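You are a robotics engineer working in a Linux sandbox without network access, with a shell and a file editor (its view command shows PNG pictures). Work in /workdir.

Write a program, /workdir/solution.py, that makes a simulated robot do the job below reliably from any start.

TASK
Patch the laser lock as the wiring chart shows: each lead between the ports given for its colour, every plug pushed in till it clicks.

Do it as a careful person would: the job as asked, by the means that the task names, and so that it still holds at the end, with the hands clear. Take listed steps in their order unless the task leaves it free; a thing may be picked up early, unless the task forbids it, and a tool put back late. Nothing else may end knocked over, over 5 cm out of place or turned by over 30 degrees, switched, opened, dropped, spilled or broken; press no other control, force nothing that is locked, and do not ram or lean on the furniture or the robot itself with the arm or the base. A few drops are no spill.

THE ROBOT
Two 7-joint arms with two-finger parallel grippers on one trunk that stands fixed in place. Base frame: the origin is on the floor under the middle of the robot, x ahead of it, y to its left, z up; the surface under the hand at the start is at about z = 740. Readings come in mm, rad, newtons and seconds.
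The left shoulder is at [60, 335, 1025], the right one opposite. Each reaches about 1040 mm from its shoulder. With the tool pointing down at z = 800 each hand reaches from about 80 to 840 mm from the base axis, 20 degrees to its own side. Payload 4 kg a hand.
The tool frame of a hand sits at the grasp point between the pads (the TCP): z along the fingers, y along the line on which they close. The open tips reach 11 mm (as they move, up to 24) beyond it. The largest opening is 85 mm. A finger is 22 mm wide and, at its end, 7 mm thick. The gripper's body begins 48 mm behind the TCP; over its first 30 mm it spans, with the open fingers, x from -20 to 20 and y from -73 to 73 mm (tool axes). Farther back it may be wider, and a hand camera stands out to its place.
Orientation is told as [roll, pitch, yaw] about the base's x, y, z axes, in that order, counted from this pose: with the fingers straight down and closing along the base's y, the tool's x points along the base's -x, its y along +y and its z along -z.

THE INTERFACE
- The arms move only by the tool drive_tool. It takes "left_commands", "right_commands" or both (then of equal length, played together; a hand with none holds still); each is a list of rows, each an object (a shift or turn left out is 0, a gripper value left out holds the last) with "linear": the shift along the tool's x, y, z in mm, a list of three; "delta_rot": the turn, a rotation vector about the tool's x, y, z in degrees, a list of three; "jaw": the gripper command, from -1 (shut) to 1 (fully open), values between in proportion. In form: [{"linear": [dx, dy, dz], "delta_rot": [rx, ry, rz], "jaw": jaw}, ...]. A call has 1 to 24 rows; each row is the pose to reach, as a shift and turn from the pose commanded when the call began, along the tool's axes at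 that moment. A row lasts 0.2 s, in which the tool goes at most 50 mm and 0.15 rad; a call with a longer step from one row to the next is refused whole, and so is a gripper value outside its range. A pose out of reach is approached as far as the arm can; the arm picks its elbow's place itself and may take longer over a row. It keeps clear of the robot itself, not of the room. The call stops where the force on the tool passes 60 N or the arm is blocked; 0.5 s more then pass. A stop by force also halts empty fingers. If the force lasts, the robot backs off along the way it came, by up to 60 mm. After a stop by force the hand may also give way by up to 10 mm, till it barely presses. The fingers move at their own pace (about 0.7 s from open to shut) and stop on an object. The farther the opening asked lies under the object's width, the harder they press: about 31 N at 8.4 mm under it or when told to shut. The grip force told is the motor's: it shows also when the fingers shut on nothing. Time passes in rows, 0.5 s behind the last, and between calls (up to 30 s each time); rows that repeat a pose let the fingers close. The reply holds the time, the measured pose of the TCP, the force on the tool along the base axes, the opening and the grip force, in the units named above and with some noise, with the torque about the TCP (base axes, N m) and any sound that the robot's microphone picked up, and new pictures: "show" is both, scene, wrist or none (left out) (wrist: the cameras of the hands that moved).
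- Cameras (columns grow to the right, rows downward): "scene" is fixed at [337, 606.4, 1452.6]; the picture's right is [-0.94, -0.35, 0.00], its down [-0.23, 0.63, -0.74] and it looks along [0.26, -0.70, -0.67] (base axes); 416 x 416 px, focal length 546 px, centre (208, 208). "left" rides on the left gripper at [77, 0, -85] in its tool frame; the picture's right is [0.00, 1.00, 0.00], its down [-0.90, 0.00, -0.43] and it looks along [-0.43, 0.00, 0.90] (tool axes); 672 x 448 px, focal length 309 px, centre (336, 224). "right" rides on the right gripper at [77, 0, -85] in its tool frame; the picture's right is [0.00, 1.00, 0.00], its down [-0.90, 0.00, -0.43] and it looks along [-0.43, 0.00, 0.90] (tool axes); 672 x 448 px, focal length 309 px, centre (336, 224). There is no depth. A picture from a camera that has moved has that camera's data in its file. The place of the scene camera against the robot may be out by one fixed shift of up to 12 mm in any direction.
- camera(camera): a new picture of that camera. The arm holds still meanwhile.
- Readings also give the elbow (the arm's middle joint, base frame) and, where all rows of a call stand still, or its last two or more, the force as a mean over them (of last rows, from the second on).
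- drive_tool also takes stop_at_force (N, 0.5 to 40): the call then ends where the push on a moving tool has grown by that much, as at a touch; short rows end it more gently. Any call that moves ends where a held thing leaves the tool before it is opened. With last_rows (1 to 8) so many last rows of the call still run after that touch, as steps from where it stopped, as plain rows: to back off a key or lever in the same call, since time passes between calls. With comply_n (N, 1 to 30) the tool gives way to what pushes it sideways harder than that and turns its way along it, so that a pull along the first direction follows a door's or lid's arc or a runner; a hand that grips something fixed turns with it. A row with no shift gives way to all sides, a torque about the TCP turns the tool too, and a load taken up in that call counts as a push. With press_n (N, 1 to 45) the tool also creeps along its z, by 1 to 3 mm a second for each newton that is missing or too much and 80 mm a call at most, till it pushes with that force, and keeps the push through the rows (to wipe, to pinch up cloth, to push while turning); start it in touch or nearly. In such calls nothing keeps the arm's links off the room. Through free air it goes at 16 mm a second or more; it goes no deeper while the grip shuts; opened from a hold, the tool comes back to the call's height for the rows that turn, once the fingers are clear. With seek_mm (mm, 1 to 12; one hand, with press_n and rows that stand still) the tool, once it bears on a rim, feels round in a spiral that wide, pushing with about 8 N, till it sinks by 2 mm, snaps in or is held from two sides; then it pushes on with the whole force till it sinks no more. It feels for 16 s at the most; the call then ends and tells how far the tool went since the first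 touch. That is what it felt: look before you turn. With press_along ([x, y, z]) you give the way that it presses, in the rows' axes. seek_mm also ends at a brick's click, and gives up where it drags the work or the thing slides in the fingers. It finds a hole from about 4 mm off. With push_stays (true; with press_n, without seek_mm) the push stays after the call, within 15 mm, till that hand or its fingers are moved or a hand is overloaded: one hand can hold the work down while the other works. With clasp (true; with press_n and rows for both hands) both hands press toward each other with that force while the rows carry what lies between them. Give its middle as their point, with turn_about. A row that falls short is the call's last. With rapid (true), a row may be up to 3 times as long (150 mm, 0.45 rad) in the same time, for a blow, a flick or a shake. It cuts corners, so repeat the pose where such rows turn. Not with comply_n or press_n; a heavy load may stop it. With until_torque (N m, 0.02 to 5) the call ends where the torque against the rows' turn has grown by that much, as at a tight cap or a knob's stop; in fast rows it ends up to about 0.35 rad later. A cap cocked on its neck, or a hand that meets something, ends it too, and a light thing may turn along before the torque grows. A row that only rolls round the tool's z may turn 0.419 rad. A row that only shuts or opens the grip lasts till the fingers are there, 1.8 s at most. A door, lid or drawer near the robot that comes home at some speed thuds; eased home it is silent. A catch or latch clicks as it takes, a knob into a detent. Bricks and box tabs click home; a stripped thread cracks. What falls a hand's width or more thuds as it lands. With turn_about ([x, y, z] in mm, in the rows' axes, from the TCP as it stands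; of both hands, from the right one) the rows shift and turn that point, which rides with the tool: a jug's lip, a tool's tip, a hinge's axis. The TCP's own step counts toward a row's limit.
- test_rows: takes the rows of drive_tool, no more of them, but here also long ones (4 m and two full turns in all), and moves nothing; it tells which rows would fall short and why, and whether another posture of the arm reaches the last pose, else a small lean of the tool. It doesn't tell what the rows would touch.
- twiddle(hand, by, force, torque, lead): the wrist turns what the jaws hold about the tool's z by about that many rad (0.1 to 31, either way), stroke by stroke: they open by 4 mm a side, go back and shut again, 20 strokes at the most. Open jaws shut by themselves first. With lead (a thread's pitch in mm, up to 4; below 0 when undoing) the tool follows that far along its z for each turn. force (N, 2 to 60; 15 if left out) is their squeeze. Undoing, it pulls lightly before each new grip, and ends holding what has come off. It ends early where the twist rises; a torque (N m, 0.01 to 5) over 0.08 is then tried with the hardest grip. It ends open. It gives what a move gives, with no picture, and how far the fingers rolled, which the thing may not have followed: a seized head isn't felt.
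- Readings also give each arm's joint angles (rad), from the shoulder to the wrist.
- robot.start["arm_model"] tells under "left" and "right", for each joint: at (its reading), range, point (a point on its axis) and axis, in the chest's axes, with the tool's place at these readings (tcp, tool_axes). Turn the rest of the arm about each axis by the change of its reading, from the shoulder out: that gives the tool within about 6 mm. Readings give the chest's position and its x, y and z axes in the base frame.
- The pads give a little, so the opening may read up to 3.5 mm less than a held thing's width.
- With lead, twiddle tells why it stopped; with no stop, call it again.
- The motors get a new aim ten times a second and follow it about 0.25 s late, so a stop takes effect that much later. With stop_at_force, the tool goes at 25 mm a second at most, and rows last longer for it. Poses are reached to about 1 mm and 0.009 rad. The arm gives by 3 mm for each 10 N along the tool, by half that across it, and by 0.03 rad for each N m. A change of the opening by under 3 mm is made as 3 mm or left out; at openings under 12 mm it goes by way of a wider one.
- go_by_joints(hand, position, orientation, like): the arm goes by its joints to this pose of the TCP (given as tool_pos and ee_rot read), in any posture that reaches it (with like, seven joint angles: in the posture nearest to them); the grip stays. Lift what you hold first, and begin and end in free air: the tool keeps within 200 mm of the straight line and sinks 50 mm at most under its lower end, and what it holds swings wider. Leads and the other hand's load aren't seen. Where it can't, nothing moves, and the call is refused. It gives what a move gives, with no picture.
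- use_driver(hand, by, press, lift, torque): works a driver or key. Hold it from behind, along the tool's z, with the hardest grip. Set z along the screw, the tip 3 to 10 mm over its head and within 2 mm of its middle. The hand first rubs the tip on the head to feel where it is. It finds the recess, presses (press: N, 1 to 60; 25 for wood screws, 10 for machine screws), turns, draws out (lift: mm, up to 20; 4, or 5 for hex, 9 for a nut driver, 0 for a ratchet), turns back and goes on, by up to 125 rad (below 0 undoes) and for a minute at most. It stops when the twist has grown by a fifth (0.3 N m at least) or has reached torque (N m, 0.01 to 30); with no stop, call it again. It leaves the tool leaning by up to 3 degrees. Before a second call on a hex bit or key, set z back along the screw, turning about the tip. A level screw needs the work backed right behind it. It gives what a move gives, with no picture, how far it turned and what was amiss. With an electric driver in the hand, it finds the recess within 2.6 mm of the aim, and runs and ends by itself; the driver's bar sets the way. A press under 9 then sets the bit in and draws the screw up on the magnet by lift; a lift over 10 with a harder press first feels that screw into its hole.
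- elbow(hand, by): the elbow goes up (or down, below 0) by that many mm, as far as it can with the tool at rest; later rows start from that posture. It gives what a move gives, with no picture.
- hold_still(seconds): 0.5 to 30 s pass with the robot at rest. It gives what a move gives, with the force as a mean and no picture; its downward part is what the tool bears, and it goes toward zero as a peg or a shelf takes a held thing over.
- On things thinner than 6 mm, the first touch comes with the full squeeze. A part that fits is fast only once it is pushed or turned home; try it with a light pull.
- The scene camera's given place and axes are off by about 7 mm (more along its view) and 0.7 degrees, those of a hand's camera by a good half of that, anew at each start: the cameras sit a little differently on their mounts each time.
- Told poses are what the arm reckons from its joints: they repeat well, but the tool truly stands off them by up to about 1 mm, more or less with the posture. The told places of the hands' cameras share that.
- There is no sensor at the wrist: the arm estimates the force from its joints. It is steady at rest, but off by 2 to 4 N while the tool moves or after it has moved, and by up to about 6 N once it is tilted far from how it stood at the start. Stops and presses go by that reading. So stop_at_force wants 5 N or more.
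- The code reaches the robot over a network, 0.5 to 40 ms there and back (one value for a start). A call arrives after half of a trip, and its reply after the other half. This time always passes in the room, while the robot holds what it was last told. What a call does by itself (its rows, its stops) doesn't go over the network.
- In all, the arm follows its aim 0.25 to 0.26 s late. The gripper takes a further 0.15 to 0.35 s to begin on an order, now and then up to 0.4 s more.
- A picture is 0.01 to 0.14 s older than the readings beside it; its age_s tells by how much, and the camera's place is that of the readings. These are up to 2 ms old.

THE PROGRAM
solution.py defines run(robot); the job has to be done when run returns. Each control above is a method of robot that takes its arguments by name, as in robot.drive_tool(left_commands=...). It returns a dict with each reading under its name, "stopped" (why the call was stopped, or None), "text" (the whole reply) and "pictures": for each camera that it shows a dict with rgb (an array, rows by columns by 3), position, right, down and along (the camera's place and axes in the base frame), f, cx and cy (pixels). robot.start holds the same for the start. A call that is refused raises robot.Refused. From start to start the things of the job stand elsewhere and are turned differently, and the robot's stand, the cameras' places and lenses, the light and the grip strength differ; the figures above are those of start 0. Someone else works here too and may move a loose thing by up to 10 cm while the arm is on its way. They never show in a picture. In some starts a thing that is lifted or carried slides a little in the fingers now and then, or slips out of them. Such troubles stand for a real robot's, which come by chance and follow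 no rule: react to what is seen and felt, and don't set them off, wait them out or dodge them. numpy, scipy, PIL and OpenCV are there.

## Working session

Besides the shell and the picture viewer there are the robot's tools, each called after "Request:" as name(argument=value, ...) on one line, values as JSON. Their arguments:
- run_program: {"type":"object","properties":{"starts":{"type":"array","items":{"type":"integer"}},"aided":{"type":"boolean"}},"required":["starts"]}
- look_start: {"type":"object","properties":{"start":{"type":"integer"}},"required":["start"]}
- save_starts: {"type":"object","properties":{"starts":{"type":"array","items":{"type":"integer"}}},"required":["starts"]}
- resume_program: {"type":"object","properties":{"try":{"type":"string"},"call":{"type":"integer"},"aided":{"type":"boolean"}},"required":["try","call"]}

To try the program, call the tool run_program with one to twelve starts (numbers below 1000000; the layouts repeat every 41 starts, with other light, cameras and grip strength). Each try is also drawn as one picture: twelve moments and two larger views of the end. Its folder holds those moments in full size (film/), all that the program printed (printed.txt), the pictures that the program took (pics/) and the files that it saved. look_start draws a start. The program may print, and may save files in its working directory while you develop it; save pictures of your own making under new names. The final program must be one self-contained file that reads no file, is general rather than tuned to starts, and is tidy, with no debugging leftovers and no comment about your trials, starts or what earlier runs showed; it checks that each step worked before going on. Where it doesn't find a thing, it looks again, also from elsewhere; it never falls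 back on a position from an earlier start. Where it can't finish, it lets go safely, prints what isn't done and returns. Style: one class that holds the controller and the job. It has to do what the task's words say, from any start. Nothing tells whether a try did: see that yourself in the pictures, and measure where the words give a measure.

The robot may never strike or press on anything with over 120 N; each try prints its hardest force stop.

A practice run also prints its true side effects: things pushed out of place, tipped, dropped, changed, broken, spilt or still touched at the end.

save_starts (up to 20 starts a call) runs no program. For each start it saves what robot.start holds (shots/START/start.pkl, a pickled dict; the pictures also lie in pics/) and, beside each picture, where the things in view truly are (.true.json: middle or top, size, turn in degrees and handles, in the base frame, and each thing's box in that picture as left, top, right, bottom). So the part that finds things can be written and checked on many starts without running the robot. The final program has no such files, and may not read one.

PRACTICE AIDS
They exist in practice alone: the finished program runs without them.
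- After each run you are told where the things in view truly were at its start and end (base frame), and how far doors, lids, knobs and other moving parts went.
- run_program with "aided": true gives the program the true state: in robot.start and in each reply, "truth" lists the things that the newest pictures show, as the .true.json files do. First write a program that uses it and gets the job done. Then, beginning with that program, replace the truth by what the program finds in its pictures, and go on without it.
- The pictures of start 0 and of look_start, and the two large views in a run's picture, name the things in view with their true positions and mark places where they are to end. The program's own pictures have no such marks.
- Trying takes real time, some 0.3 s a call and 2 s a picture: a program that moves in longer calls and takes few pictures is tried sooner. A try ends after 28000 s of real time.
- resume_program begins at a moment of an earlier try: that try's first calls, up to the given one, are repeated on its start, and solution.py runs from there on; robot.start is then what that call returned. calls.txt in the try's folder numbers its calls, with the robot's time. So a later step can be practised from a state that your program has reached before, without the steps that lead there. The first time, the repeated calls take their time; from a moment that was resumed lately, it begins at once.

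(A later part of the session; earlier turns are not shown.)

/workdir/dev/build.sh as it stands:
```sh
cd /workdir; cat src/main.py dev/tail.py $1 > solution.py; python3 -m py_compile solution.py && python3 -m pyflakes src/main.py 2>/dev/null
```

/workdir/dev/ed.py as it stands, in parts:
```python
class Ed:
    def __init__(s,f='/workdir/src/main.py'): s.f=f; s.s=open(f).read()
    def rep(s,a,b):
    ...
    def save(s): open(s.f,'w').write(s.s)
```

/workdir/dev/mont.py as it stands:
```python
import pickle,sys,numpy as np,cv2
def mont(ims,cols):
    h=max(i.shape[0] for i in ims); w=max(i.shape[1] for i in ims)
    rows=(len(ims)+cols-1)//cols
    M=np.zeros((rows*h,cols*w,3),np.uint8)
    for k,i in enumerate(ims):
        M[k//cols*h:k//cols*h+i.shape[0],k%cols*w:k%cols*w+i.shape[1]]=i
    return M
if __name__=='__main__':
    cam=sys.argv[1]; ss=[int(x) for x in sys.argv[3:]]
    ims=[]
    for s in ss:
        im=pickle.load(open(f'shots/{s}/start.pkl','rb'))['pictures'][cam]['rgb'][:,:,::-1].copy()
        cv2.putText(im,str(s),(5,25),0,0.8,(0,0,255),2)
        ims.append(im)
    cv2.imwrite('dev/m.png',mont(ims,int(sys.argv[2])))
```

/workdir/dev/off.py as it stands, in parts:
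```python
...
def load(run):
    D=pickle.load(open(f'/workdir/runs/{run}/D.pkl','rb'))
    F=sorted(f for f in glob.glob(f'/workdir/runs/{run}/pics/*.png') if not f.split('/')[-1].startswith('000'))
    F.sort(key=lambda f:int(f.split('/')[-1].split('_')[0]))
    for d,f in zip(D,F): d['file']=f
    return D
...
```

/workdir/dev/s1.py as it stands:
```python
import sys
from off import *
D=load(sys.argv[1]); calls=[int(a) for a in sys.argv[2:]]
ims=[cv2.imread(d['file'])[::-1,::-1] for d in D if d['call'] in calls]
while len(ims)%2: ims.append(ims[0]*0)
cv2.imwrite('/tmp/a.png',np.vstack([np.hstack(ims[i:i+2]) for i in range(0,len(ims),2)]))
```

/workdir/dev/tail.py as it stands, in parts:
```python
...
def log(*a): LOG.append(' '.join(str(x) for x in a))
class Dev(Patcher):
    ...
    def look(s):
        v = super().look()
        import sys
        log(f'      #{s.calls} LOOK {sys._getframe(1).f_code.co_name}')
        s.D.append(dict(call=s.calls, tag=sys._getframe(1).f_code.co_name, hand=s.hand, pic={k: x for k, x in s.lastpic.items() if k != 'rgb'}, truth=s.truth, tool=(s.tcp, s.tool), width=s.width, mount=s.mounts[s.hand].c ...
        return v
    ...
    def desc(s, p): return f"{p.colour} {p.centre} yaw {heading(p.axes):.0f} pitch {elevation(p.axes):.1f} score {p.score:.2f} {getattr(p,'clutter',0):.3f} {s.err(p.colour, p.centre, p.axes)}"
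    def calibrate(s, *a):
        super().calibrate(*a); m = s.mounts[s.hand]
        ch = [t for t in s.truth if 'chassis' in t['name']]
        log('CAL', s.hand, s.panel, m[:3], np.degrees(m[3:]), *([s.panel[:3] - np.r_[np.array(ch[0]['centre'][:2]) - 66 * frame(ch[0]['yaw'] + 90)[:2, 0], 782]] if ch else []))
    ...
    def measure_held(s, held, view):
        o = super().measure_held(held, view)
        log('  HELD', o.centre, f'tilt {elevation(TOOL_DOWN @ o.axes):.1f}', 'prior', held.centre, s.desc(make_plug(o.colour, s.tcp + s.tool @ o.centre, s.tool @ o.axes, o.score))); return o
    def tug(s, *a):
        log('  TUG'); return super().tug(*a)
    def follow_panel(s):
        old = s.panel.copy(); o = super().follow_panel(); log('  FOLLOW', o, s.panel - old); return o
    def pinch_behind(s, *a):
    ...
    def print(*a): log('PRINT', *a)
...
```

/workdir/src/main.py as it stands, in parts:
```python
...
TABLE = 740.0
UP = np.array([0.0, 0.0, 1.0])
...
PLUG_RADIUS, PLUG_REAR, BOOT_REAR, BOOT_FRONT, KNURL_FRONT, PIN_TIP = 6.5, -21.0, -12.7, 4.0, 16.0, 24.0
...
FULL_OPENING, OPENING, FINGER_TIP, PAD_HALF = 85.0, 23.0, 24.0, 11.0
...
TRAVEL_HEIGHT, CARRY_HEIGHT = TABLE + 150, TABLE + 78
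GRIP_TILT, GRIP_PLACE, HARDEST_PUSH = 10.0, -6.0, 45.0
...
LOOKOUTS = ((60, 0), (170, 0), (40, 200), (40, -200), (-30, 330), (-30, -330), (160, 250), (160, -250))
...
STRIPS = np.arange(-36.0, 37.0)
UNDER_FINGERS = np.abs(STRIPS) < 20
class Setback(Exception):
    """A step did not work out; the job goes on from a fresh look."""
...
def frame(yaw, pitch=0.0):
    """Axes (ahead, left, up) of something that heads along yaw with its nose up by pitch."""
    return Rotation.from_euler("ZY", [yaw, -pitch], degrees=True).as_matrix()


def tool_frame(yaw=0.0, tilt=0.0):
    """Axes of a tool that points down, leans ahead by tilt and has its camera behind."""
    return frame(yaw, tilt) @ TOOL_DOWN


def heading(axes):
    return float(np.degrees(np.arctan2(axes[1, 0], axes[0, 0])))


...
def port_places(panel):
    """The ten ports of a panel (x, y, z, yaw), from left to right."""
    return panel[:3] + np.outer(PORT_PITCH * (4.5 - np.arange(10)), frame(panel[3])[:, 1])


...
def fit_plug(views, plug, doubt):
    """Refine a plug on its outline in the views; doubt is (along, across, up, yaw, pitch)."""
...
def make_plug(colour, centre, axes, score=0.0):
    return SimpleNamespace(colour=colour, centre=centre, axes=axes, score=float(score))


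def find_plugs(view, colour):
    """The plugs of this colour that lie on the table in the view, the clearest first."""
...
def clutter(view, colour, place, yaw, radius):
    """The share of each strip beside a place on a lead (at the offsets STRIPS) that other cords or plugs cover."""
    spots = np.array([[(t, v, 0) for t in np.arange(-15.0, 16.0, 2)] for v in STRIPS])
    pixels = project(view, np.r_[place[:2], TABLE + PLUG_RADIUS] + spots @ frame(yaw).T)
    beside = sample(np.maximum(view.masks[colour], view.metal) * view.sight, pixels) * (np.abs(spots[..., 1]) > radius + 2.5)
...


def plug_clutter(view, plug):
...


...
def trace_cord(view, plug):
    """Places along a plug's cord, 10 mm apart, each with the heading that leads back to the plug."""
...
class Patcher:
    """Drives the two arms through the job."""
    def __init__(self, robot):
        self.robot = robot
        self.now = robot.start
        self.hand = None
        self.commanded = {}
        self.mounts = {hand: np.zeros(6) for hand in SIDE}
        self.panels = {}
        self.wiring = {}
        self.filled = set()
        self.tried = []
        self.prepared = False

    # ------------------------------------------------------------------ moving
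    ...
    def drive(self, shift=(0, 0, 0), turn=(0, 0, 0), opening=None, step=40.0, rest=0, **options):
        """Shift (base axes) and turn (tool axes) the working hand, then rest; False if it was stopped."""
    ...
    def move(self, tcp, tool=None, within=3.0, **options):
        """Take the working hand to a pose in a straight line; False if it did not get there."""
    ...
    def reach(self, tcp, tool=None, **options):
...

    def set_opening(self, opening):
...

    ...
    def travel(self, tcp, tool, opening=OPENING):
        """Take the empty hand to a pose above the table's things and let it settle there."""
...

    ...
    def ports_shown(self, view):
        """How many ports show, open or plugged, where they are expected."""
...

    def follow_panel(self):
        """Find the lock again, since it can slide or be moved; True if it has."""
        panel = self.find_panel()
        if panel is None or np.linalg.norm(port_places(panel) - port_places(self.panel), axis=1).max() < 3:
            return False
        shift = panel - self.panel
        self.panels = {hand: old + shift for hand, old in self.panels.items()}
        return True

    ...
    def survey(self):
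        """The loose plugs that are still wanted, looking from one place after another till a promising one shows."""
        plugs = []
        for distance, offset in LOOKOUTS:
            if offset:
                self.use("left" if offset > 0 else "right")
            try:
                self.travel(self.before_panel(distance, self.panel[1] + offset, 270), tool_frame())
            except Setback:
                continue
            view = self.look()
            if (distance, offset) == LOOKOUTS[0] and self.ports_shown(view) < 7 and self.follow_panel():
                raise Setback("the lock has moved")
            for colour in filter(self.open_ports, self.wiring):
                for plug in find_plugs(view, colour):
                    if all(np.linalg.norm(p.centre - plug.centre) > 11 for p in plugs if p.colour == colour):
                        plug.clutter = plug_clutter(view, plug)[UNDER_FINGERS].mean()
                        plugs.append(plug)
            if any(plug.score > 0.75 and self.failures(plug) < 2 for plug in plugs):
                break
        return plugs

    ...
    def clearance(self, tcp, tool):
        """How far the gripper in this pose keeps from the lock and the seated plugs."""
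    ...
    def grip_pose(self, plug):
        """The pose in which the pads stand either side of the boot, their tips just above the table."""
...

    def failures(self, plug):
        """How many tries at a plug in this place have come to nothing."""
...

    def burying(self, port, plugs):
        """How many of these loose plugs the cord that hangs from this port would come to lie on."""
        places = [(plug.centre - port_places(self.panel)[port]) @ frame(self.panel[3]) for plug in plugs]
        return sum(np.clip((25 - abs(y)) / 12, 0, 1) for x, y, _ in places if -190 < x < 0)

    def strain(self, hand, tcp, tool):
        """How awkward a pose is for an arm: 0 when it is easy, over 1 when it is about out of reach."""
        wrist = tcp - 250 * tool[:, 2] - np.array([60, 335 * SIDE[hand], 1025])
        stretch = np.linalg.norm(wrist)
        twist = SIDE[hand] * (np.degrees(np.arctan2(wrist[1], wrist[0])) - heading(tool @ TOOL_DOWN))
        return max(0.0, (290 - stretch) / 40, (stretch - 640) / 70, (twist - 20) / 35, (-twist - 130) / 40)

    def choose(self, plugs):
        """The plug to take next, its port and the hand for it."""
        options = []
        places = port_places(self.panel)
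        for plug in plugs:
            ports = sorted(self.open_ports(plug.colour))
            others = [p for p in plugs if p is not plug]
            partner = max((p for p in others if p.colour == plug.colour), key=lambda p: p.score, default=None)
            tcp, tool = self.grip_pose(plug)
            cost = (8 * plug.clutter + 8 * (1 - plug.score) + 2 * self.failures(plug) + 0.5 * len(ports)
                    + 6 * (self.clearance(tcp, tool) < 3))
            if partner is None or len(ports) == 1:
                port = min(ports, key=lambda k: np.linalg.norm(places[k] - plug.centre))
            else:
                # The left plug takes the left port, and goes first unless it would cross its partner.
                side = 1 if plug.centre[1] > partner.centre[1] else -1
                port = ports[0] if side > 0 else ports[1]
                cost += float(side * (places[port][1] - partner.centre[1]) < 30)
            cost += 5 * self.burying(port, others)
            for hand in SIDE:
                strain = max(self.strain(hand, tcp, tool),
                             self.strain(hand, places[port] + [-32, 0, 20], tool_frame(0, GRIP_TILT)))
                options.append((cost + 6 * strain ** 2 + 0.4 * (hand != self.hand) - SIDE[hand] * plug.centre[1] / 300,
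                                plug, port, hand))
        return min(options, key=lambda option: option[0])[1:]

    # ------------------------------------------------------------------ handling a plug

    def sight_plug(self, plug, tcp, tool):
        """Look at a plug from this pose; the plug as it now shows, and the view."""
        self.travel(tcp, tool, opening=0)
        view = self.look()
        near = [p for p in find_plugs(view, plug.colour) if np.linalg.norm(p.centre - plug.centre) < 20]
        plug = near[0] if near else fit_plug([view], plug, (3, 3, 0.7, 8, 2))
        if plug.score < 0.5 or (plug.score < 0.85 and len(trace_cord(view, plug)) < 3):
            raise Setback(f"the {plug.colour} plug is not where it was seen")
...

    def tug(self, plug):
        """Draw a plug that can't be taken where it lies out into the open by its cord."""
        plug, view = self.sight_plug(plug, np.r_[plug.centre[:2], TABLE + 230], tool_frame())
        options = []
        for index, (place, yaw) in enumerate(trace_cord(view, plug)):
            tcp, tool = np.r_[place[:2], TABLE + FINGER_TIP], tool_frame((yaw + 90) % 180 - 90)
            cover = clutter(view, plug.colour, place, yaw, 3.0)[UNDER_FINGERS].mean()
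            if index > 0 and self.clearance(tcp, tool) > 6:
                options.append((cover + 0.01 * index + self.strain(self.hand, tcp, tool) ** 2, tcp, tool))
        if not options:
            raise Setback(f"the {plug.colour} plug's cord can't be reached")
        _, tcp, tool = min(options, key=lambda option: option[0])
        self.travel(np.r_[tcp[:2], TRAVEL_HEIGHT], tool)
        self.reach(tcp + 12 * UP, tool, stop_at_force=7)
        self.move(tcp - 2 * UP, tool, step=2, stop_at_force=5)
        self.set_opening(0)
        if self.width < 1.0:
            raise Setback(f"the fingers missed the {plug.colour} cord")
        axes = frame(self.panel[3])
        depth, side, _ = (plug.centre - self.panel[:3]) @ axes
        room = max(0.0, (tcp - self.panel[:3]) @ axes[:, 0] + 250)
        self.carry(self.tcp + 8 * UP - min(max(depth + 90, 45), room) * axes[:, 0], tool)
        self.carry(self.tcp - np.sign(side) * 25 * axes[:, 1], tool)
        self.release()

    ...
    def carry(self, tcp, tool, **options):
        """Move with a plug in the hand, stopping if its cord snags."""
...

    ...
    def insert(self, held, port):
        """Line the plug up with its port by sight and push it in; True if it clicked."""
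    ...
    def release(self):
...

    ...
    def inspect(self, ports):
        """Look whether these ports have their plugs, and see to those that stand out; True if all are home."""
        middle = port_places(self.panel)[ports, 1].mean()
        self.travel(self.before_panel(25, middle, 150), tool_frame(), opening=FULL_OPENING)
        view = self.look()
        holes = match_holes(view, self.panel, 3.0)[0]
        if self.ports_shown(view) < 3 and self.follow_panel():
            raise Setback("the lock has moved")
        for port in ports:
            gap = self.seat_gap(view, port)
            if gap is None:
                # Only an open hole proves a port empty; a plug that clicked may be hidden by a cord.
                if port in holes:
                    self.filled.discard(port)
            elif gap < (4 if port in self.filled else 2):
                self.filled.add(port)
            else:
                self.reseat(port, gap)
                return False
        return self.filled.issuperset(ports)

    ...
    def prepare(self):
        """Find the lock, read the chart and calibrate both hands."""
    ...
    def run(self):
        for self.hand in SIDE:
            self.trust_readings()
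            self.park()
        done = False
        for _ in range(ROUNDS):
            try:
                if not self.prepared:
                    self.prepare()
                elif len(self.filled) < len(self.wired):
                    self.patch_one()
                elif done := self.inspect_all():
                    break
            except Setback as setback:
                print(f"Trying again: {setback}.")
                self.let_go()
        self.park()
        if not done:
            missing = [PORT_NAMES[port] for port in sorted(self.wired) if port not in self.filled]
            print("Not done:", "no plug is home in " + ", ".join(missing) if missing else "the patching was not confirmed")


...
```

View /tmp/a.png

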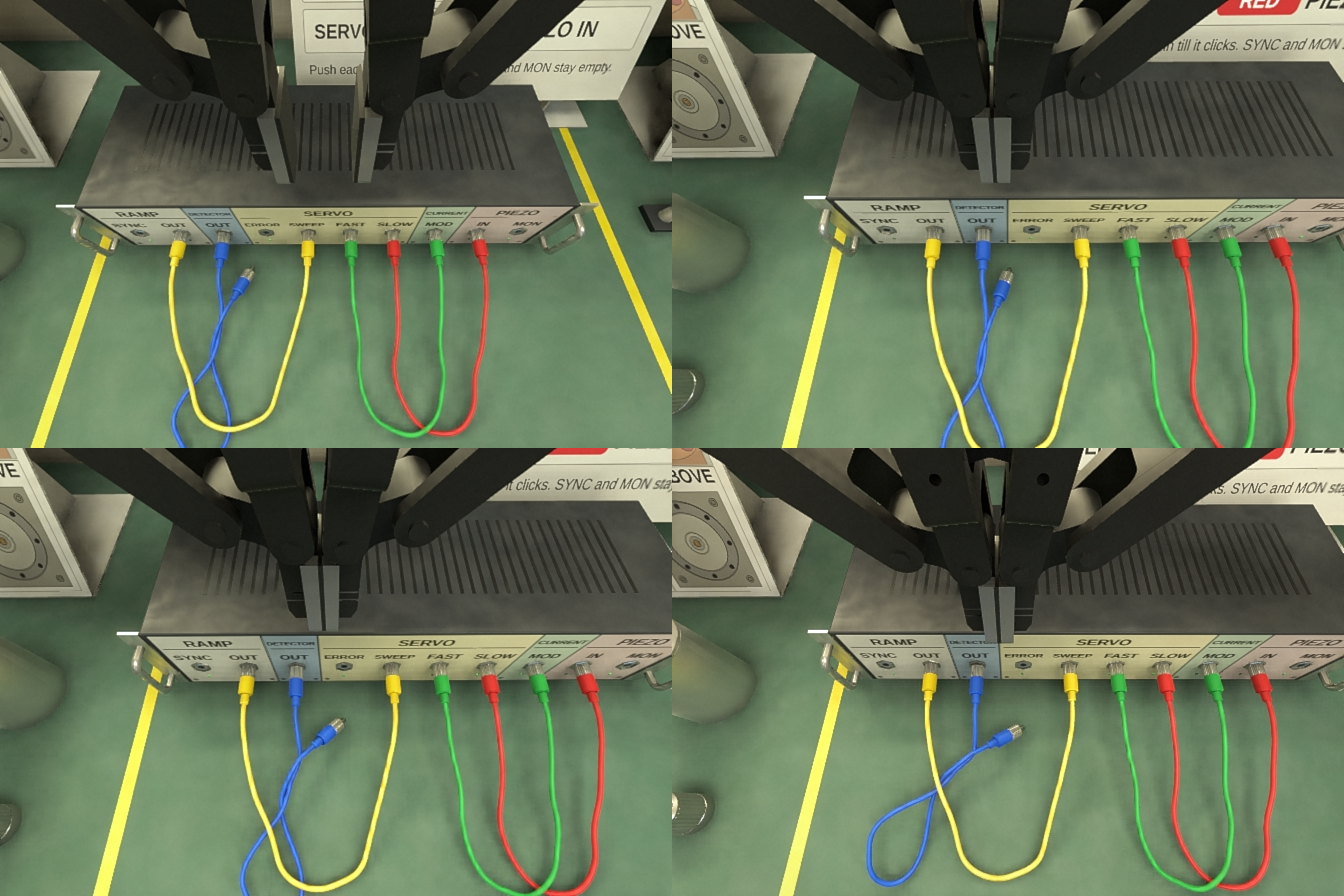

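```bash
cd /workdir && cat dev/ed.py && python3 - <<'E'
s=open('src/main.py').read()
def rep(a,b):
    global s
    assert s.count(a)==1,(s.count(a),a)
    s=s.replace(a,b)
def between(a,b,new):
    global s
    i=s.index(a); j=s.index(b,i); s=s[:i]+new+s[j:]
rep("        self.tried = []\n","        self.tried = []\n        self.tugged = []\n")
between("    def follow_panel(self):","    def calibrate(",'''    def follow_panel(self):
        """Find the lock again, since it can slide or be moved."""
        panel = self.find_panel()
        if panel is not None and np.linalg.norm(port_places(panel) - port_places(self.panel), axis=1).max() > 3:
            shift = panel - self.panel
            self.panels = {hand: old + shift for hand, old in self.panels.items()}

''')
rep('''            if (distance, offset) == LOOKOUTS[0] and self.ports_shown(view) < 7 and self.follow_panel():
                raise Setback("the lock has moved")
''','')
rep('''        if self.ports_shown(view) < 3 and self.follow_panel():
            raise Setback("the lock has moved")
''','''        if self.ports_shown(view) < 3:
            raise Setback("the ports do not show where they were")
''')
between("    def burying(self, port, plugs):","    def strain(",'''    def overhang(self, port, place):
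        """How surely (0 to 1) the cord that hangs from this port lies over this place."""
        x, y, _ = (place - port_places(self.panel)[port]) @ frame(self.panel[3])
        return np.clip((25 - abs(y)) / 12, 0, 1) if -190 < x < 0 else 0.0

''')
rep("cost += 5 * self.burying(port, others)","cost += 5 * sum(self.overhang(port, other.centre) for other in others)")
between("    def tug(self, plug):","        self.travel(np.r_[tcp[:2], TRAVEL_HEIGHT], tool)\n        self.reach(tcp + 12",'''    def tug(self, plug):
        """Draw a plug that can't be taken where it lies out into the open by its cord."""
        plug, view = self.sight_plug(plug, np.r_[plug.centre[:2], TABLE + 230], tool_frame())
        tcp, tool = self.choose_cord_grip(view, plug)
        self.tugged.append(tcp)
''')
rep('''    # ------------------------------------------------------------------ handling a plug
''','''    def choose_cord_grip(self, view, plug):
        """The pose for pinching a plug's cord: near the plug, clear of other cords and not tried before."""
        options = []
        for index, (place, yaw) in enumerate(trace_cord(view, plug)):
            tcp = np.r_[place[:2], TABLE + FINGER_TIP]
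            cost = (clutter(view, plug.colour, place, yaw, 2.0)[UNDER_FINGERS].mean() + 0.01 * index
                    + 0.05 * sum(self.overhang(port, place) for port in self.filled)
                    + 0.3 * sum(np.linalg.norm(tcp - old) < 18 for old in self.tugged))
            for skew in (0, -25, 25):
                tool = tool_frame((yaw + skew + 90) % 180 - 90)
                if self.clearance(tcp, tool) > 6:
                    options.append((cost + 0.001 * abs(skew) + self.strain(self.hand, tcp, tool) ** 2, tcp, tool))
        if not options:
            raise Setback(f"the {plug.colour} plug's cord can't be reached")
        return min(options, key=lambda option: option[0])[1:]

    # ------------------------------------------------------------------ handling a plug
''')
rep('''                if not self.prepared:
                    self.prepare()
                elif len(self.filled) < len(self.wired):
''','''                if self.prepared:
                    self.follow_panel()
                else:
                    self.prepare()
                if len(self.filled) < len(self.wired):
''')
open('src/main.py','w').write(s)
t=open('dev/tail.py').read()
t=t.replace("""        old = s.panel.copy(); o = super().follow_panel(); log('  FOLLOW', o, s.panel - old); return o""",
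"""        old = s.panel.copy(); super().follow_panel()
        if np.abs(s.panel - old).max() > 0: log('  FOLLOW', s.panel - old)
    def find_panel(s):
        c = len(s.D); o = super().find_panel()
        if s.prepared: log('  f' .upper() + (f'{len(s.D)-c}/{np.linalg.norm(port_places(o) - port_places(s.panel), axis=1).max():.1f}' if o is not None else 'NONE'))
        return o""")
open('dev/tail.py','w').write(t)
E
cat > dev/resume.py <<'E'

# ===== resume helper: restores the controller's state from an earlier run's D.pkl =====
class Dev(Dev):
    def run(s):
        D = pickle.load(open(f'/workdir/runs/{RUN}/D.pkl', 'rb')); D = [d for d in D if d['call'] <= CALL]
        for d in D:
            if d['panel'] is not None: s.panels[d['hand']] = d['panel']; s.mounts[d['hand']] = d['mount']
        s.filled = set(D[-1]['filled']); s.wiring = {"red": [6, 8], "green": [5, 7], "blue": [2, 3], "yellow": [1, 4]}; s.prepared = True
        super().run()
E
(cat dev/resume.py; echo "RUN, CALL = '014_start3', 375") > /tmp/r.py; bash dev/build.sh /tmp/r.py; sed -n 372,378p runs/014_start3/calls.txt | cut -c1-100
```

```text
class Ed:
    def __init__(s,f='/workdir/src/main.py'): s.f=f; s.s=open(f).read()
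    def rep(s,a,b):
        assert s.s.count(a)==1,(s.s.count(a),a)
        s.s=s.s.replace(a,b)
    def between(s,a,b,new):
        assert s.s.count(a)==1,(s.s.count(a),a)
        i=s.s.index(a); j=s.s.index(b,i+1)
        s.s=s.s[:i]+new+s.s[j:]
    def save(s): open(s.f,'w').write(s.s)
372 596.6 s drive_tool
373 597.9 s drive_tool
374 600.1 s drive_tool
375 600.1 s camera
376 601.7 s drive_tool
377 601.7 s camera
378 603.3 s drive_tool
```

Request:
resume_program(try="014_start3", call=375)

```text
start 3: the program ran to its end; ended at 1587 s after 739 calls; force stops 0; side effects: none; picture: runs/015_start3/film.png
truly, at the start (base frame, mm): yellow patch lead middle [295.0, -6.0, 743.0]; yellow plug middle [367.0, 83.0, 746.0], turned -56.0 degrees; yellow plug middle [404.0, 28.0, 746.0], turned -56.0 degrees; blue patch lead middle [303.0, 177.0, 743.0]; blue plug middle [402.0, 235.0, 746.0], turned -76.0 degrees; blue plug middle [418.0, 171.0, 746.0], turned -76.0 degrees; green patch lead middle [248.0, -186.0, 743.0]; green plug middle [359.0, -177.0, 746.0], turned -101.0 degrees; green plug middle [352.0, -234.0, 746.0], turned -99.0 degrees; red patch lead middle [292.0, -111.0, 744.0]; red plug middle [394.0, -57.0, 746.0], turned -77.0 degrees; red plug middle [406.0, -120.0, 746.0], turned -80.0 degrees; coil spacer middle [530.0, -387.0, 779.0], turned -90.0 degrees; wiring chart middle [767.0, -139.0, 898.0], turned -90.0 degrees; coil spacer middle [530.0, -435.0, 779.0], turned -90.0 degrees; lock chassis middle [567.0, 30.0, 790.0], turned -90.0 degrees
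truly, at the end (base frame, mm): yellow patch lead middle [381.0, 123.0, 761.0]; yellow plug middle [485.0, 191.0, 781.0], turned -89.0 degrees; yellow plug middle [485.0, 54.0, 782.0], turned -91.0 degrees; blue patch lead middle [363.0, 168.0, 755.0]; blue plug middle [483.0, 147.0, 783.0], turned -94.0 degrees; blue plug middle [446.0, 155.0, 750.0], turned -115.0 degrees; green patch lead middle [377.0, -38.0, 764.0]; green plug middle [484.0, 8.0, 782.0], turned -90.0 degrees; green plug middle [484.0, -84.0, 782.0], turned -90.0 degrees; red patch lead middle [378.0, -77.0, 762.0]; red plug middle [484.0, -38.0, 781.0], turned -91.0 degrees; red plug middle [484.0, -130.0, 782.0], turned -91.0 degrees; heat shield middle [490.0, 435.0, 797.0], turned -90.0 degrees; coil spacer middle [530.0, -387.0, 779.0], turned -90.0 degrees; coil spacer middle [530.0, -435.0, 779.0], turned -90.0 degrees; coil spacer middle [530.0, -483.0, 779.0], turned -90.0 degrees
7 filled; t 1586.6 ; notes 27
```

```bash
cd /workdir; python3 dev/sum.py 015 | cut -c1-200; grep -n "LOOK sight" runs/015_start3/log.txt | awk '{print $2}' | tr '\n' ' '
```

```text
== 015_start3
 F1/0.3
 #6 b[453, 129] y-26 s0.92 c0.02 ->3l TUG STOP#12 STOP#14 !#14 the plug could not be carried on. F1/0.3
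 #20 b[449, 120] y-41 s1.00 c0.00 ->3l TUG STOP#25 STOP#27 !#27 the plug could not be carried on. F1/0.2
 #52 b[450, 124] y-35 s1.00 c0.00 ->3l TUG STOP#58 STOP#60 !#60 the plug could not be carried on. F1/0.2
 #86 b[453, 128] y-27 s0.90 c0.04 ->3l TUG STOP#92 STOP#94 !#94 the plug could not be carried on. F1/0.4
 #121 b[450, 122] y-35 s1.00 c0.01 ->3l TUG STOP#127 STOP#129 !#129 the plug could not be carried on. F1/0.1
 #154 b[445, 122] y-38 s1.00 c0.01 ->3l TUG STOP#160 STOP#162 !#162 the plug could not be carried on. F1/0.2
 #187 b[445, 130] y-34 s0.90 c0.03 ->3l TUG STOP#193 STOP#195 !#195 the plug could not be carried on. F1/0.3
 #220 b[444, 132] y-34 s0.90 c0.04 ->3l TUG STOP#226 STOP#228 !#228 the plug could not be carried on. F1/0.3
 #255 b[441, 128] y-40 s0.96 c0.02 ->3l TUG STOP#261 STOP#263 !#263 the plug could not be carried on. F1/0.3
 #288 b[443, 132] y-38 s0.70 c0.05 ->3l TUG STOP#294 STOP#296 !#296 the plug could not be carried on. F1/0.2
 #323 b[439, 137] y-21 s0.98 c0.06 ->3l !#330 the blue plug is no longer where it was. F1/0.2
 #356 b[446, 156] y-22 s0.68 c0.13 ->3l TUG !#358 the blue plug is not where it was seen. F1/0.3
 #383 b[446, 156] y-22 s0.67 c0.13 ->3l TUG !#385 the blue plug is not where it was seen. F1/0.4
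 #410 b[446, 155] y-23 s0.68 c0.14 ->3l TUG !#412 the blue plug is not where it was seen. F1/0.3
 #437 b[446, 155] y-23 s0.68 c0.13 ->3l TUG !#439 the blue plug is not where it was seen. F1/0.1
 #464 b[446, 159] y-26 s1.00 c0.00 ->3l TUG !#466 the blue plug is not where it was seen. F1/0.6
 #491 b[446, 156] y-21 s0.69 c0.14 ->3l TUG !#493 the blue plug is not where it was seen. F1/0.2
 #518 b[446, 159] y-26 s1.00 c0.00 ->3l TUG !#520 the blue plug is not where it was seen. F1/0.3
 #545 b[446, 155] y-23 s0.68 c0.13 ->3l TUG !#547 the blue plug is not where it was seen. F1/0.1
 #572 b[446, 159] y-26 s1.00 c0.00 ->3l TUG !#574 the blue plug is not where it was seen. F1/0.2
 #599 b[446, 155] y-22 s0.69 c0.14 ->3l TUG !#601 the blue plug is not where it was seen. F1/0.1
 #626 b[446, 155] y-22 s0.69 c0.13 ->3l TUG !#628 the blue plug is not where it was seen. F1/0.2
 #653 b[446, 156] y-22 s0.66 c0.13 ->3l TUG !#655 the blue plug is not where it was seen. F1/0.1
 #680 b[446, 156] y-22 s0.68 c0.13 ->3l TUG !#682 the blue plug is not where it was seen. F1/0.3
 #707 b[446, 159] y-26 s1.00 c0.00 ->3l TUG !#709 the blue plug is not where it was seen. F1/0.1
 #734 b[446, 155] y-22 s0.69 c0.14 ->3l TUG !#736 the blue plug is not where it was seen. !#739 Not done: no plug is home in SERVO ERROR
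#9 #22 #55 #89 #124 #157 #190 #223 #258 #291 #326 #359 #386 #413 #440 #467 #494 #521 #548 #575 #602 #629 #656 #683 #710 #737 
```

```bash
cd /workdir && grep -E "#(1[1-5]|2[4-8]|5[7-9]|60|61|9[1-5]|12[6-9]|130|159|16[0-3]|19[2-6]|29[3-7]) drive" runs/015_start3/log.txt | sed 's/ q\[.*\]//' | cut -c1-150; echo; grep -B6 -A1 -E "#(340|341|382|383) drive" runs/014_start5/log.txt | sed 's/ q\[.*\]//' | cut -c1-150 | head -12;  grep -E "#(38[0-5]) drive" runs/014_start6/log.txt | sed 's/ q\[.*\]//' | cut -c1-150; cd dev; python3 s1.py 015_start3 9 124 291 359
```

```text
      #11 drive l t622.6 p[405.8, 144.4, 776.1] r[  0.    0.  -18.3] F[-1.5 -1.7  1. ] w22.9
      #12 drive l t625.0 p[406.3, 144.3, 763.9] r[  0.    0.  -18.3] F[-0.2 -2.1  0.6] w22.9 stopped in row 8 (left hand): the force on the tool chang
      #13 drive l t626.7 p[406.5, 144.3, 764.0] r[  0.    0.  -18.3] F[-0.2 -1.8  0.2] w2.9
      #14 drive l t628.1 p[402.6, 145.2, 768.6] r[  0.3  -0.8 -17.9] F[ 2.8 -1.6  0.2] w3.3 stopped in row 1 (left hand): the force on the tool change
      #15 drive l t630.4 p[403.5, 145.5, 768.9] r[  0.3  -0.8 -17.8] F[-1.6 -1.8 -1.4] w23.1
      #24 drive l t644.6 p[386.8, 152.5, 775.2] r[  0.1  -0.1 -15.6] F[-1.  -1.1  1. ] w22.9
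      #25 drive l t646.9 p[387.3, 152.5, 764.1] r[  0.1  -0.1 -15.6] F[-0.6 -2.1  0.9] w22.9 stopped in row 7 (left hand): the force on the tool chang
      #26 drive l t648.6 p[387.1, 152.3, 764.2] r[  0.1  -0.1 -15.6] F[-0.7 -3.   0.9] w4.0
      #27 drive l t650.0 p[383.1, 153.6, 767.0] r[  0.4  -0.7 -15.7] F[ 2.  -2.1  2.4] w4.0 stopped in row 1 (left hand): the force on the tool change
      #28 drive l t652.8 p[384.3, 153.7, 767.3] r[  0.4  -0.7 -15.7] F[-1.4 -3.2  1.5] w23.1
      #57 drive l t692.8 p[423.0, 138.8, 775.7] r[ 0.4  0.2 -8.5] F[-0.8 -2.2 -0.7] w22.9
      #58 drive l t694.9 p[423.7, 138.9, 763.8] r[ 0.   0.2 -8.4] F[-1.5 -3.7 -0.5] w22.9 stopped in row 7 (left hand): the force on the tool changed 
      #59 drive l t696.4 p[424.6, 139.2, 764.1] r[-0.1  0.2 -8.4] F[-0.3 -3.3  0.6] w6.4
      #60 drive l t697.6 p[422.7, 139.6, 766.1] r[-0.1 -0.3 -7.9] F[ 5.7 -0.3  1.6] w6.4 stopped in row 1 (left hand): the force on the tool changed b
      #61 drive l t700.0 p[423.5, 139.9, 766.4] r[-0.1 -0.2 -8.1] F[ 1.1 -1.1 -0.1] w22.9
      #91 drive l t741.4 p[328.6, 141.2, 775.3] r[ 0.2  0.2 19. ] F[ 0.1 -1.2  0.6] w22.9
      #92 drive l t743.2 p[328.6, 141.0, 767.3] r[ 0.2  0.1 19. ] F[-0.1 -2.5  1.8] w22.9 stopped in row 6 (left hand): the force on the tool changed 
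      #93 drive l t744.9 p[328.6, 141.3, 767.6] r[ 0.2  0.1 19. ] F[-0.8 -1.6  1.8] w2.9
      #94 drive l t746.4 p[322.3, 142.4, 771.9] r[ 0.  -1.3 19.3] F[ 2.5 -0.7 -0.1] w2.9 stopped in row 1 (left hand): the force on the tool changed b
      #95 drive l t747.1 p[322.3, 142.4, 772.0] r[ 0.  -1.3 19.3] F[ 2.5 -0.7 -0.1] w2.9
      #126 drive l t790.3 p[349.2, 146.5, 775.4] r[ 0.1 -0.1 23.5] F[ 0.  -4.3  0.5] w22.9
      #127 drive l t792.3 p[349.7, 146.2, 764.0] r[ 0.1 -0.1 23.6] F[-1.6 -1.7  0.4] w22.9 stopped in row 7 (left hand): the force on the tool changed
      #128 drive l t794.0 p[349.8, 146.2, 764.3] r[ 0.1 -0.1 23.5] F[-0.9 -1.8  0.6] w3.3
      #129 drive l t795.4 p[345.1, 148.7, 766.8] r[ 0.  -0.4 23.6] F[ 3.1 -0.5  0.8] w3.3 stopped in row 1 (left hand): the force on the tool changed 
      #130 drive l t797.9 p[345.6, 149.5, 766.8] r[ 0.  -0.4 23.5] F[-0.  -1.3  0.6] w23.1
      #159 drive l t838.5 p[341.9, 179.0, 775.1] r[  0.   -0.1 -34.8] F[-1.8 -1.9  0.1] w22.9
      #160 drive l t840.7 p[342.2, 179.2, 764.2] r[  0.   -0.1 -34.8] F[-1.1 -1.7  0.6] w22.9 stopped in row 7 (left hand): the force on the tool chan
      #161 drive l t842.3 p[342.3, 179.3, 764.3] r[  0.   -0.1 -34.8] F[-1.  -1.8  0.6] w2.4
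      #162 drive l t843.8 p[331.4, 178.2, 767.5] r[  0.1  -0.5 -35. ] F[ 4.  -2.8  1.9] w2.4 stopped in row 2 (left hand): the force on the tool chang
      #163 drive l t846.2 p[332.2, 177.3, 768.5] r[  0.1  -0.6 -35. ] F[-0.2 -2.2 -0.1] w23.1
      #192 drive l t886.6 p[320.3, 188.4, 774.7] r[  0.1   0.1 -15.8] F[-0.9 -4.3 -0.1] w22.9
      #193 drive l t888.7 p[321.0, 188.9, 764.2] r[  0.1   0.1 -15.8] F[-0.1 -1.9  0.3] w22.9 stopped in row 7 (left hand): the force on the tool chan
      #194 drive l t890.2 p[321.0, 189.0, 764.3] r[  0.1   0.  -15.8] F[-0.6 -1.6  0.1] w2.4
      #195 drive l t891.8 p[310.0, 187.4, 767.8] r[  0.1  -0.6 -15.6] F[ 3.1 -2.7  1. ] w2.4 stopped in row 1 (left hand): the force on the tool chang
      #196 drive l t894.1 p[311.0, 187.1, 767.8] r[  0.1  -0.5 -15.7] F[-0.  -1.6  1.3] w23.1
      #293 drive l t1030.9 p[311.3, 205.0, 776.2] r[  0.2   0.3 -12.4] F[-0.2 -1.4 -0.4] w22.9
      #294 drive l t1033.2 p[310.8, 205.9, 764.0] r[  0.2   0.2 -12.3] F[-0.4 -1.5  2.2] w22.9 stopped in row 8 (left hand): the force on the tool cha
      #295 drive l t1034.9 p[311.6, 205.6, 764.0] r[  0.2   0.2 -12.3] F[-0.9 -2.7  0.8] w2.0
      #296 drive l t1036.6 p[298.6, 202.7, 768.0] r[  0.   -0.6 -12.3] F[ 3.9 -4.3  1.3] w2.0 stopped in row 2 (left hand): the force on the tool chan
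      #297 drive l t1039.1 p[299.2, 202.1, 768.5] r[ -0.1  -0.7 -12.3] F[-0.5 -2.3  1.8] w23.1

  TUG
      #335 drive r t538.2 p[446.7, -184.2, 969.6] r[0.  0.  0.1] F[-2.3  0.9  1. ] w0.0
      #336 LOOK sight_plug
      #337 drive r t540.1 p[409.5, -164.8, 890.1] r[ -0.3  -0.2 -25.9] F[-2.6  1.6  0.9] w22.8
      #338 drive r t545.1 p[410.2, -164.3, 775.6] r[ -0.3  -0.1 -25.9] F[-1.3  1.8  0.1] w22.8
      #339 drive r t547.2 p[409.8, -164.3, 764.0] r[ -0.2  -0.1 -25.9] F[-3.3 -1.1  2.5] w22.8 stopped in row 7 (right hand): the force on the tool ch
      #340 drive r t548.9 p[409.9, -164.6, 764.1] r[ -0.1   0.1 -26.2] F[-2.5  0.1  2. ] w2.4
      #341 drive r t551.3 p[365.2, -164.3, 771.9] r[ -0.1   0.1 -26.2] F[-1.6  1.7  0.8] w2.4
      #342 drive r t552.8 p[365.4, -139.5, 771.8] r[  0.3   0.  -26.3] F[-2.3  1.6 -1.3] w2.4
--
      #378 LOOK pick
      #379 drive r t607.9 p[347.1, -86.1, 765.7] r[ -0.1 -10.  -17.8] F[-2.8  1.   1.9] w22.8
      #380 drive l t626.0 p[469.9, 187.8, 776.3] r[  0.3   0.  -33.5] F[-0.2  0.9  1.5] w22.8
      #381 drive l t628.3 p[469.5, 187.6, 764.1] r[  0.3   0.  -33.5] F[-0.2  0.3  3.1] w22.8 stopped in row 8 (left hand): the force on the tool chan
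      #382 drive l t629.9 p[469.6, 187.6, 764.2] r[  0.3   0.  -33.5] F[ 0.3 -0.1  2.8] w2.4
      #383 drive l t632.2 p[425.2, 188.3, 772.8] r[ -0.3   0.2 -33.9] F[-1.1  1.   1.8] w2.4
      #384 drive l t633.7 p[425.7, 163.4, 772.6] r[ -0.3   0.2 -33.9] F[-1.6  0.4  2.2] w2.4
      #385 drive l t635.2 p[425.7, 163.6, 772.7] r[ -0.4   0.2 -33.4] F[-1.8  0.6  2. ] w23.5
```

View /tmp/a.png

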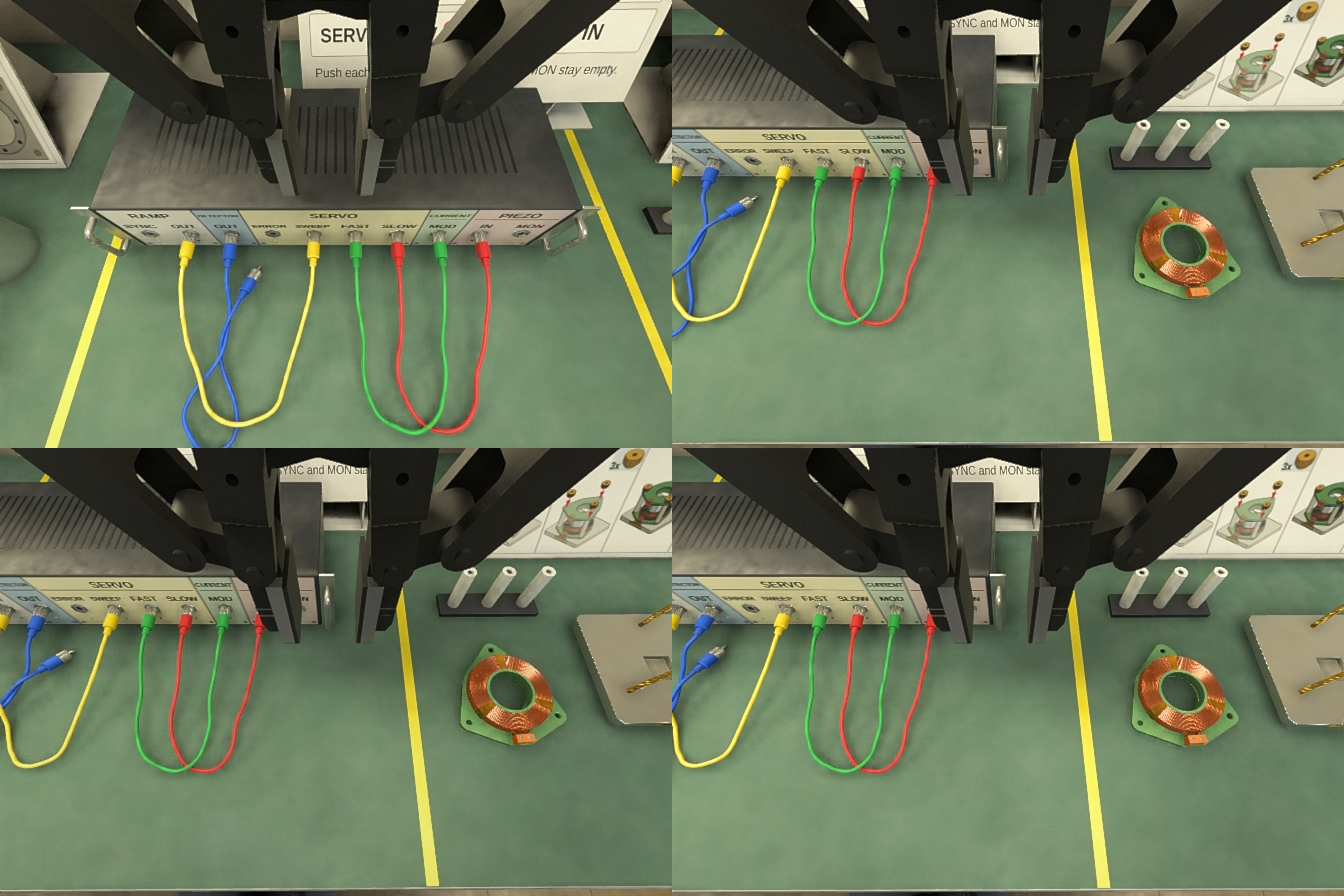

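```bash
cd /workdir && grep -E "#(14|162|195) drive" runs/015_start3/log.txt | sed 's/.*stopped in/stopped in/' | cut -c1-500; ls runs/015_start3/pics | head -5
```

```text
stopped in row 1 (left hand): the force on the tool changed by as much as was asked; the commanded pose now lies on the row's line, as far along as the tool got
stopped in row 2 (left hand): the force on the tool changed by as much as was asked; the commanded pose now lies on the row's line, as far along as the tool got
stopped in row 1 (left hand): the force on the tool changed by as much as was asked; the commanded pose now lies on the row's line, as far along as the tool got
1001_left.json
1001_left.png
1004_right.json
1004_right.png
1008_left.json
```

```bash
cd /workdir && cat > dev/t11.py <<'E'
import sys; sys.path.insert(0,'/workdir/src')
from main import *
P=Patcher(SimpleNamespace(start={})); P.hand='left'; P.panels={'left':np.array([500,0,782,0.])}; P.filled={1,2,4,5,6,7,8}
def ok(plug,skew,tilt):
    yaw=heading(plug.axes); tool=tool_frame(yaw+skew,tilt)
    tcp=plug.centre+GRIP_PLACE*frame(yaw)[:,0]-tool@[1,0,19.5]; tcp[2]=TABLE+.6-(tool@[11,0,24])[2]
    d=0.22*abs(skew)
    return min(P.clearance(tcp+s*d*tool[:,1],tool) for s in (1,-1))>=3
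y0=port_places(P.panel)[3][1]
for dy in (0,12,28,46):
  print('dy',dy)
  for x in (-90,-75,-60,-50,-40,-30):
    row=''
    for yaw in (0,-15,-30,-45,-60,-75,-90,-120,-150,180):
        p=make_plug('blue',np.array([500+x,y0+dy,746.5]),frame(yaw)); r='   -  '
        for skew,tilt in [(s,t) for a in (0,15,30,45) for t in (10,18) for s in (a,-a)]+[(s,30) for s in (0,15,30,45)]:
            if ok(p,skew,tilt): r=f'{skew:3d}/{tilt:2d}'; break
        row+=r+' '
    print(x,row)
E
python3 dev/t11.py
```

```text
dy 0
-90   0/10   0/10   0/10   0/10   0/10   0/10   0/10   0/10    -      -   
-75   0/10   0/10   0/10   0/10   0/10   0/10   0/10    -      -      -   
-60   0/10   0/10   0/10   0/18  45/18  45/30    -      -      -      -   
-50   0/10   0/10  15/18  45/10    -      -      -      -      -      -   
-40   0/18   0/30  30/30    -      -      -      -      -      -      -   
-30   0/18    -      -      -      -      -      -      -      -      -   
dy 12
-90   0/10   0/10   0/10   0/10   0/10   0/10   0/10   0/10    -      -   
-75   0/10   0/10   0/10   0/10   0/10  15/18  30/30    -      -      -   
-60   0/10   0/10   0/18  30/10  30/30    -      -      -      -      -   
-50   0/10   0/18  45/10    -      -      -      -      -      -      -   
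-40   0/30    -      -      -      -      -      -      -      -      -   
-30    -      -      -      -      -      -      -      -      -      -   
dy 28
-90   0/10   0/10   0/10   0/10   0/10   0/10   0/10   0/10    -      -   
-75   0/10   0/10   0/10   0/10   0/10  15/18  45/18    -      -      -   
-60   0/10   0/10   0/18  30/10  45/10    -      -      -      -      -   
-50  15/10  30/10  45/10    -      -      -      -      -      -      -   
-40    -      -      -      -      -      -      -      -      -      -   
-30    -      -      -      -      -      -      -      -      -      -   
dy 46
-90   0/10   0/10   0/10   0/10   0/10   0/10   0/10  45/10    -      -   
-75   0/10   0/10   0/10   0/10   0/10  15/10  45/18    -      -      -   
-60   0/10   0/10   0/10  15/18  45/18  45/30    -      -      -      -   
-50    -      -      -      -      -      -      -      -      -      -   
-40    -      -      -      -      -      -      -      -      -      -   
-30    -      -      -      -      -      -      -      -      -      -   
```

```bash
cd /workdir && python3 - <<'E'
import sys; sys.path.insert(0,'dev')
from ed import Ed
e=Ed()
e.between("    def sight_plug(self, plug, tcp, tool):","        close = self.look()",'''    def sight_plug(self, plug, tcp, tool):
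        """Look at a plug from this pose, or else from beside it; the plug as it now shows, and the view."""
        for aside in (0, 90, -90):
            self.travel(tcp + aside * tool[:, 1], tool, opening=0)
            view = self.look()
            near = [p for p in find_plugs(view, plug.colour) if np.linalg.norm(p.centre - plug.centre) < 20]
            seen = near[0] if near else fit_plug([view], plug, (3, 3, 0.7, 8, 2))
            if seen.score > 0.85 or (seen.score > 0.5 and len(trace_cord(view, seen)) > 2):
                return seen, view
        raise Setback(f"the {plug.colour} plug is not where it was seen")

    def hover(self, tcp, tool, cover, aside=0):
        """Bring the open fingers just over a lead; they come down shut, beside it if need be, and part other cords."""
        offsets = [v for v in range(-26, 27, 2) if self.clearance(tcp + v * tool[:, 1], tool) > 2]
        if 0 not in offsets:
            raise Setback("there is no room for the fingers")
        offset = min(offsets, key=lambda v: cover[np.abs(STRIPS - v) < 11].mean() + 0.002 * abs(v) + (abs(v) < aside))
        landing = tcp + (offset * tool[:, 1] if offset else 4 * UP)
        self.travel(np.r_[landing[:2], TRAVEL_HEIGHT], tool, opening=0)
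        if not self.move(landing, tool, stop_at_force=7):
            if self.tcp[2] > landing[2] + 10:
                raise Setback("something is in the way of the fingers")
            self.drive(3 * UP)
        if offset:
            self.reach(np.r_[tcp[:2], self.tcp[2]], tool, stop_at_force=7)
        if cover[UNDER_FINGERS].mean() > 0.05:
            self.set_opening(OPENING + 14)
        self.drive(opening=OPENING, rest=3)

    def pick(self, plug):
        """Take a plug by its boot; the plug in the tool's frame."""
        ahead = np.r_[(plug.centre + 25 * plug.axes[:, 0])[:2], TRAVEL_HEIGHT]
        plug, above = self.sight_plug(plug, ahead, tool_frame(heading(plug.axes)))
        tcp, tool = self.grip_pose(plug)
        self.hover(tcp + (plug.centre[2] - TABLE + PLUG_RADIUS + 1.5) * UP, tool, plug_clutter(above, plug))
''')
e.between("    def tug(self, plug):","    def measure_held(",'''    def tug(self, plug):
        """Draw a plug that can't be taken where it lies out by its cord, toward the front of an empty port."""
        plug, view = self.sight_plug(plug, np.r_[plug.centre[:2], TABLE + 230], tool_frame())
        tcp, tool, cover = self.choose_cord_grip(view, plug)
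        self.tugged.append(tcp)
        self.hover(tcp + 11 * UP, tool, cover, aside=16)
        self.move(tcp - 2 * UP, tool, step=2, stop_at_force=5)
        self.set_opening(0)
        if self.width < 1.0:
            raise Setback(f"the fingers missed the {plug.colour} cord")
        axes = frame(self.panel[3])
        depth = (plug.centre - self.panel[:3]) @ axes[:, 0]
        room = max(0.0, (tcp - self.panel[:3]) @ axes[:, 0] + 250)
        lanes = (np.delete(port_places(self.panel), list(self.filled), axis=0) - tcp) @ axes[:, 1]
        self.carry(self.tcp + 8 * UP - min(max(depth + 85, 30), room) * axes[:, 0], tool)
        self.carry(self.tcp + min(lanes, key=abs).clip(-30, 30) * axes[:, 1], tool_frame(self.panel[3]))
        self.release()

''')
e.between("    def choose_cord_grip(","        if not options:\n            raise Setback(f\"the {plug.colour} plug's cord",'''    def choose_cord_grip(self, view, plug):
        """The pose for pinching a plug's cord, near the plug, clear of others and not tried before; and its clutter."""
        options = []
        for index, (place, yaw) in enumerate(trace_cord(view, plug)):
            tcp, yaw = np.r_[place[:2], TABLE + FINGER_TIP], (yaw + 90) % 180 - 90
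            cover = clutter(view, plug.colour, place, yaw, 3.0)
            cost = (cover[UNDER_FINGERS].mean() + 0.03 * index
                    + 0.2 * sum(np.linalg.norm(tcp - old) < 15 for old in self.tugged))
            for skew in (0, -25, 25):
                tool = tool_frame(yaw + skew)
                if self.clearance(tcp, tool) > 6:
                    options.append((cost + 0.001 * abs(skew) + self.strain(self.hand, tcp, tool) ** 2, tcp, tool, cover))
''')
e.rep('''            cost = (8 * plug.clutter + 8 * (1 - plug.score) + 2 * self.failures(plug) + 0.5 * len(ports)
                    + 6 * (self.clearance(tcp, tool) < 3))
''','''            cost = 8 * plug.clutter + 8 * (1 - plug.score) + 2 * self.failures(plug) + 0.5 * len(ports)
''')
e.save()
E
(cat dev/resume.py; echo "RUN, CALL = '014_start3', 375; ROUNDS = 7") > /tmp/r.py; bash dev/build.sh /tmp/r.py; cat dev/off.py
```

```text
import sys,pickle,glob,json
sys.path.insert(0,'/workdir/src'); sys.path.insert(0,'/workdir/dev')
from main import *
from mont import mont
np.set_printoptions(suppress=True,precision=1,linewidth=200)
def load(run):
    D=pickle.load(open(f'/workdir/runs/{run}/D.pkl','rb'))
    F=sorted(f for f in glob.glob(f'/workdir/runs/{run}/pics/*.png') if not f.split('/')[-1].startswith('000'))
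    F.sort(key=lambda f:int(f.split('/')[-1].split('_')[0]))
    for d,f in zip(D,F): d['file']=f
    return D
def viewof(d):
    p=dict(d['pic']); p['rgb']=cv2.imread(d['file'])[:,:,::-1].copy()
    v=make_view(p,d['mount'])
    P=Patcher.__new__(Patcher); P.hand=d['hand']; P.filled=d['filled']; P.panels={} if d['panel'] is None else {d['hand']:d['panel']}; P.mounts={d['hand']:d['mount']}
    P.now={d['hand']+'_tool_pos':d['tool'][0],d['hand']+'_ee_rot':Rotation.from_matrix(d['tool'][1]@TOOL_DOWN).as_euler('xyz'),d['hand']+'_width':d['width']}
    P.robot=SimpleNamespace(camera=lambda camera:{'pictures':{camera:p}})
    return P.look(),P
def overlay(v,plug,z=5,size=(70,120)):
    size=np.array(size); corner=np.round(project(v,plug.centre-8*plug.axes[:,0])-size/2).astype(int)
    im=cv2.getRectSubPix(v.rgb[:,:,::-1].copy(),tuple(size),tuple(corner+(size-1)/2))
    cov=coverage(v,plug.colour,corner,size); dr=draw_plug(v,plug.centre,plug.axes,corner,size)
    up=lambda a:cv2.resize(a,None,fx=z,fy=z,interpolation=cv2.INTER_CUBIC)
    a=up(im); b=up((np.dstack([cov]*3)*255).astype(np.uint8))
    cs,_=cv2.findContours((up(dr)>.5).astype(np.uint8),cv2.RETR_LIST,cv2.CHAIN_APPROX_NONE)
    for x in(a,b): cv2.drawContours(x,cs,-1,(255,0,255),1)
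    return np.hstack([a,b])[::-1,::-1].copy()
```

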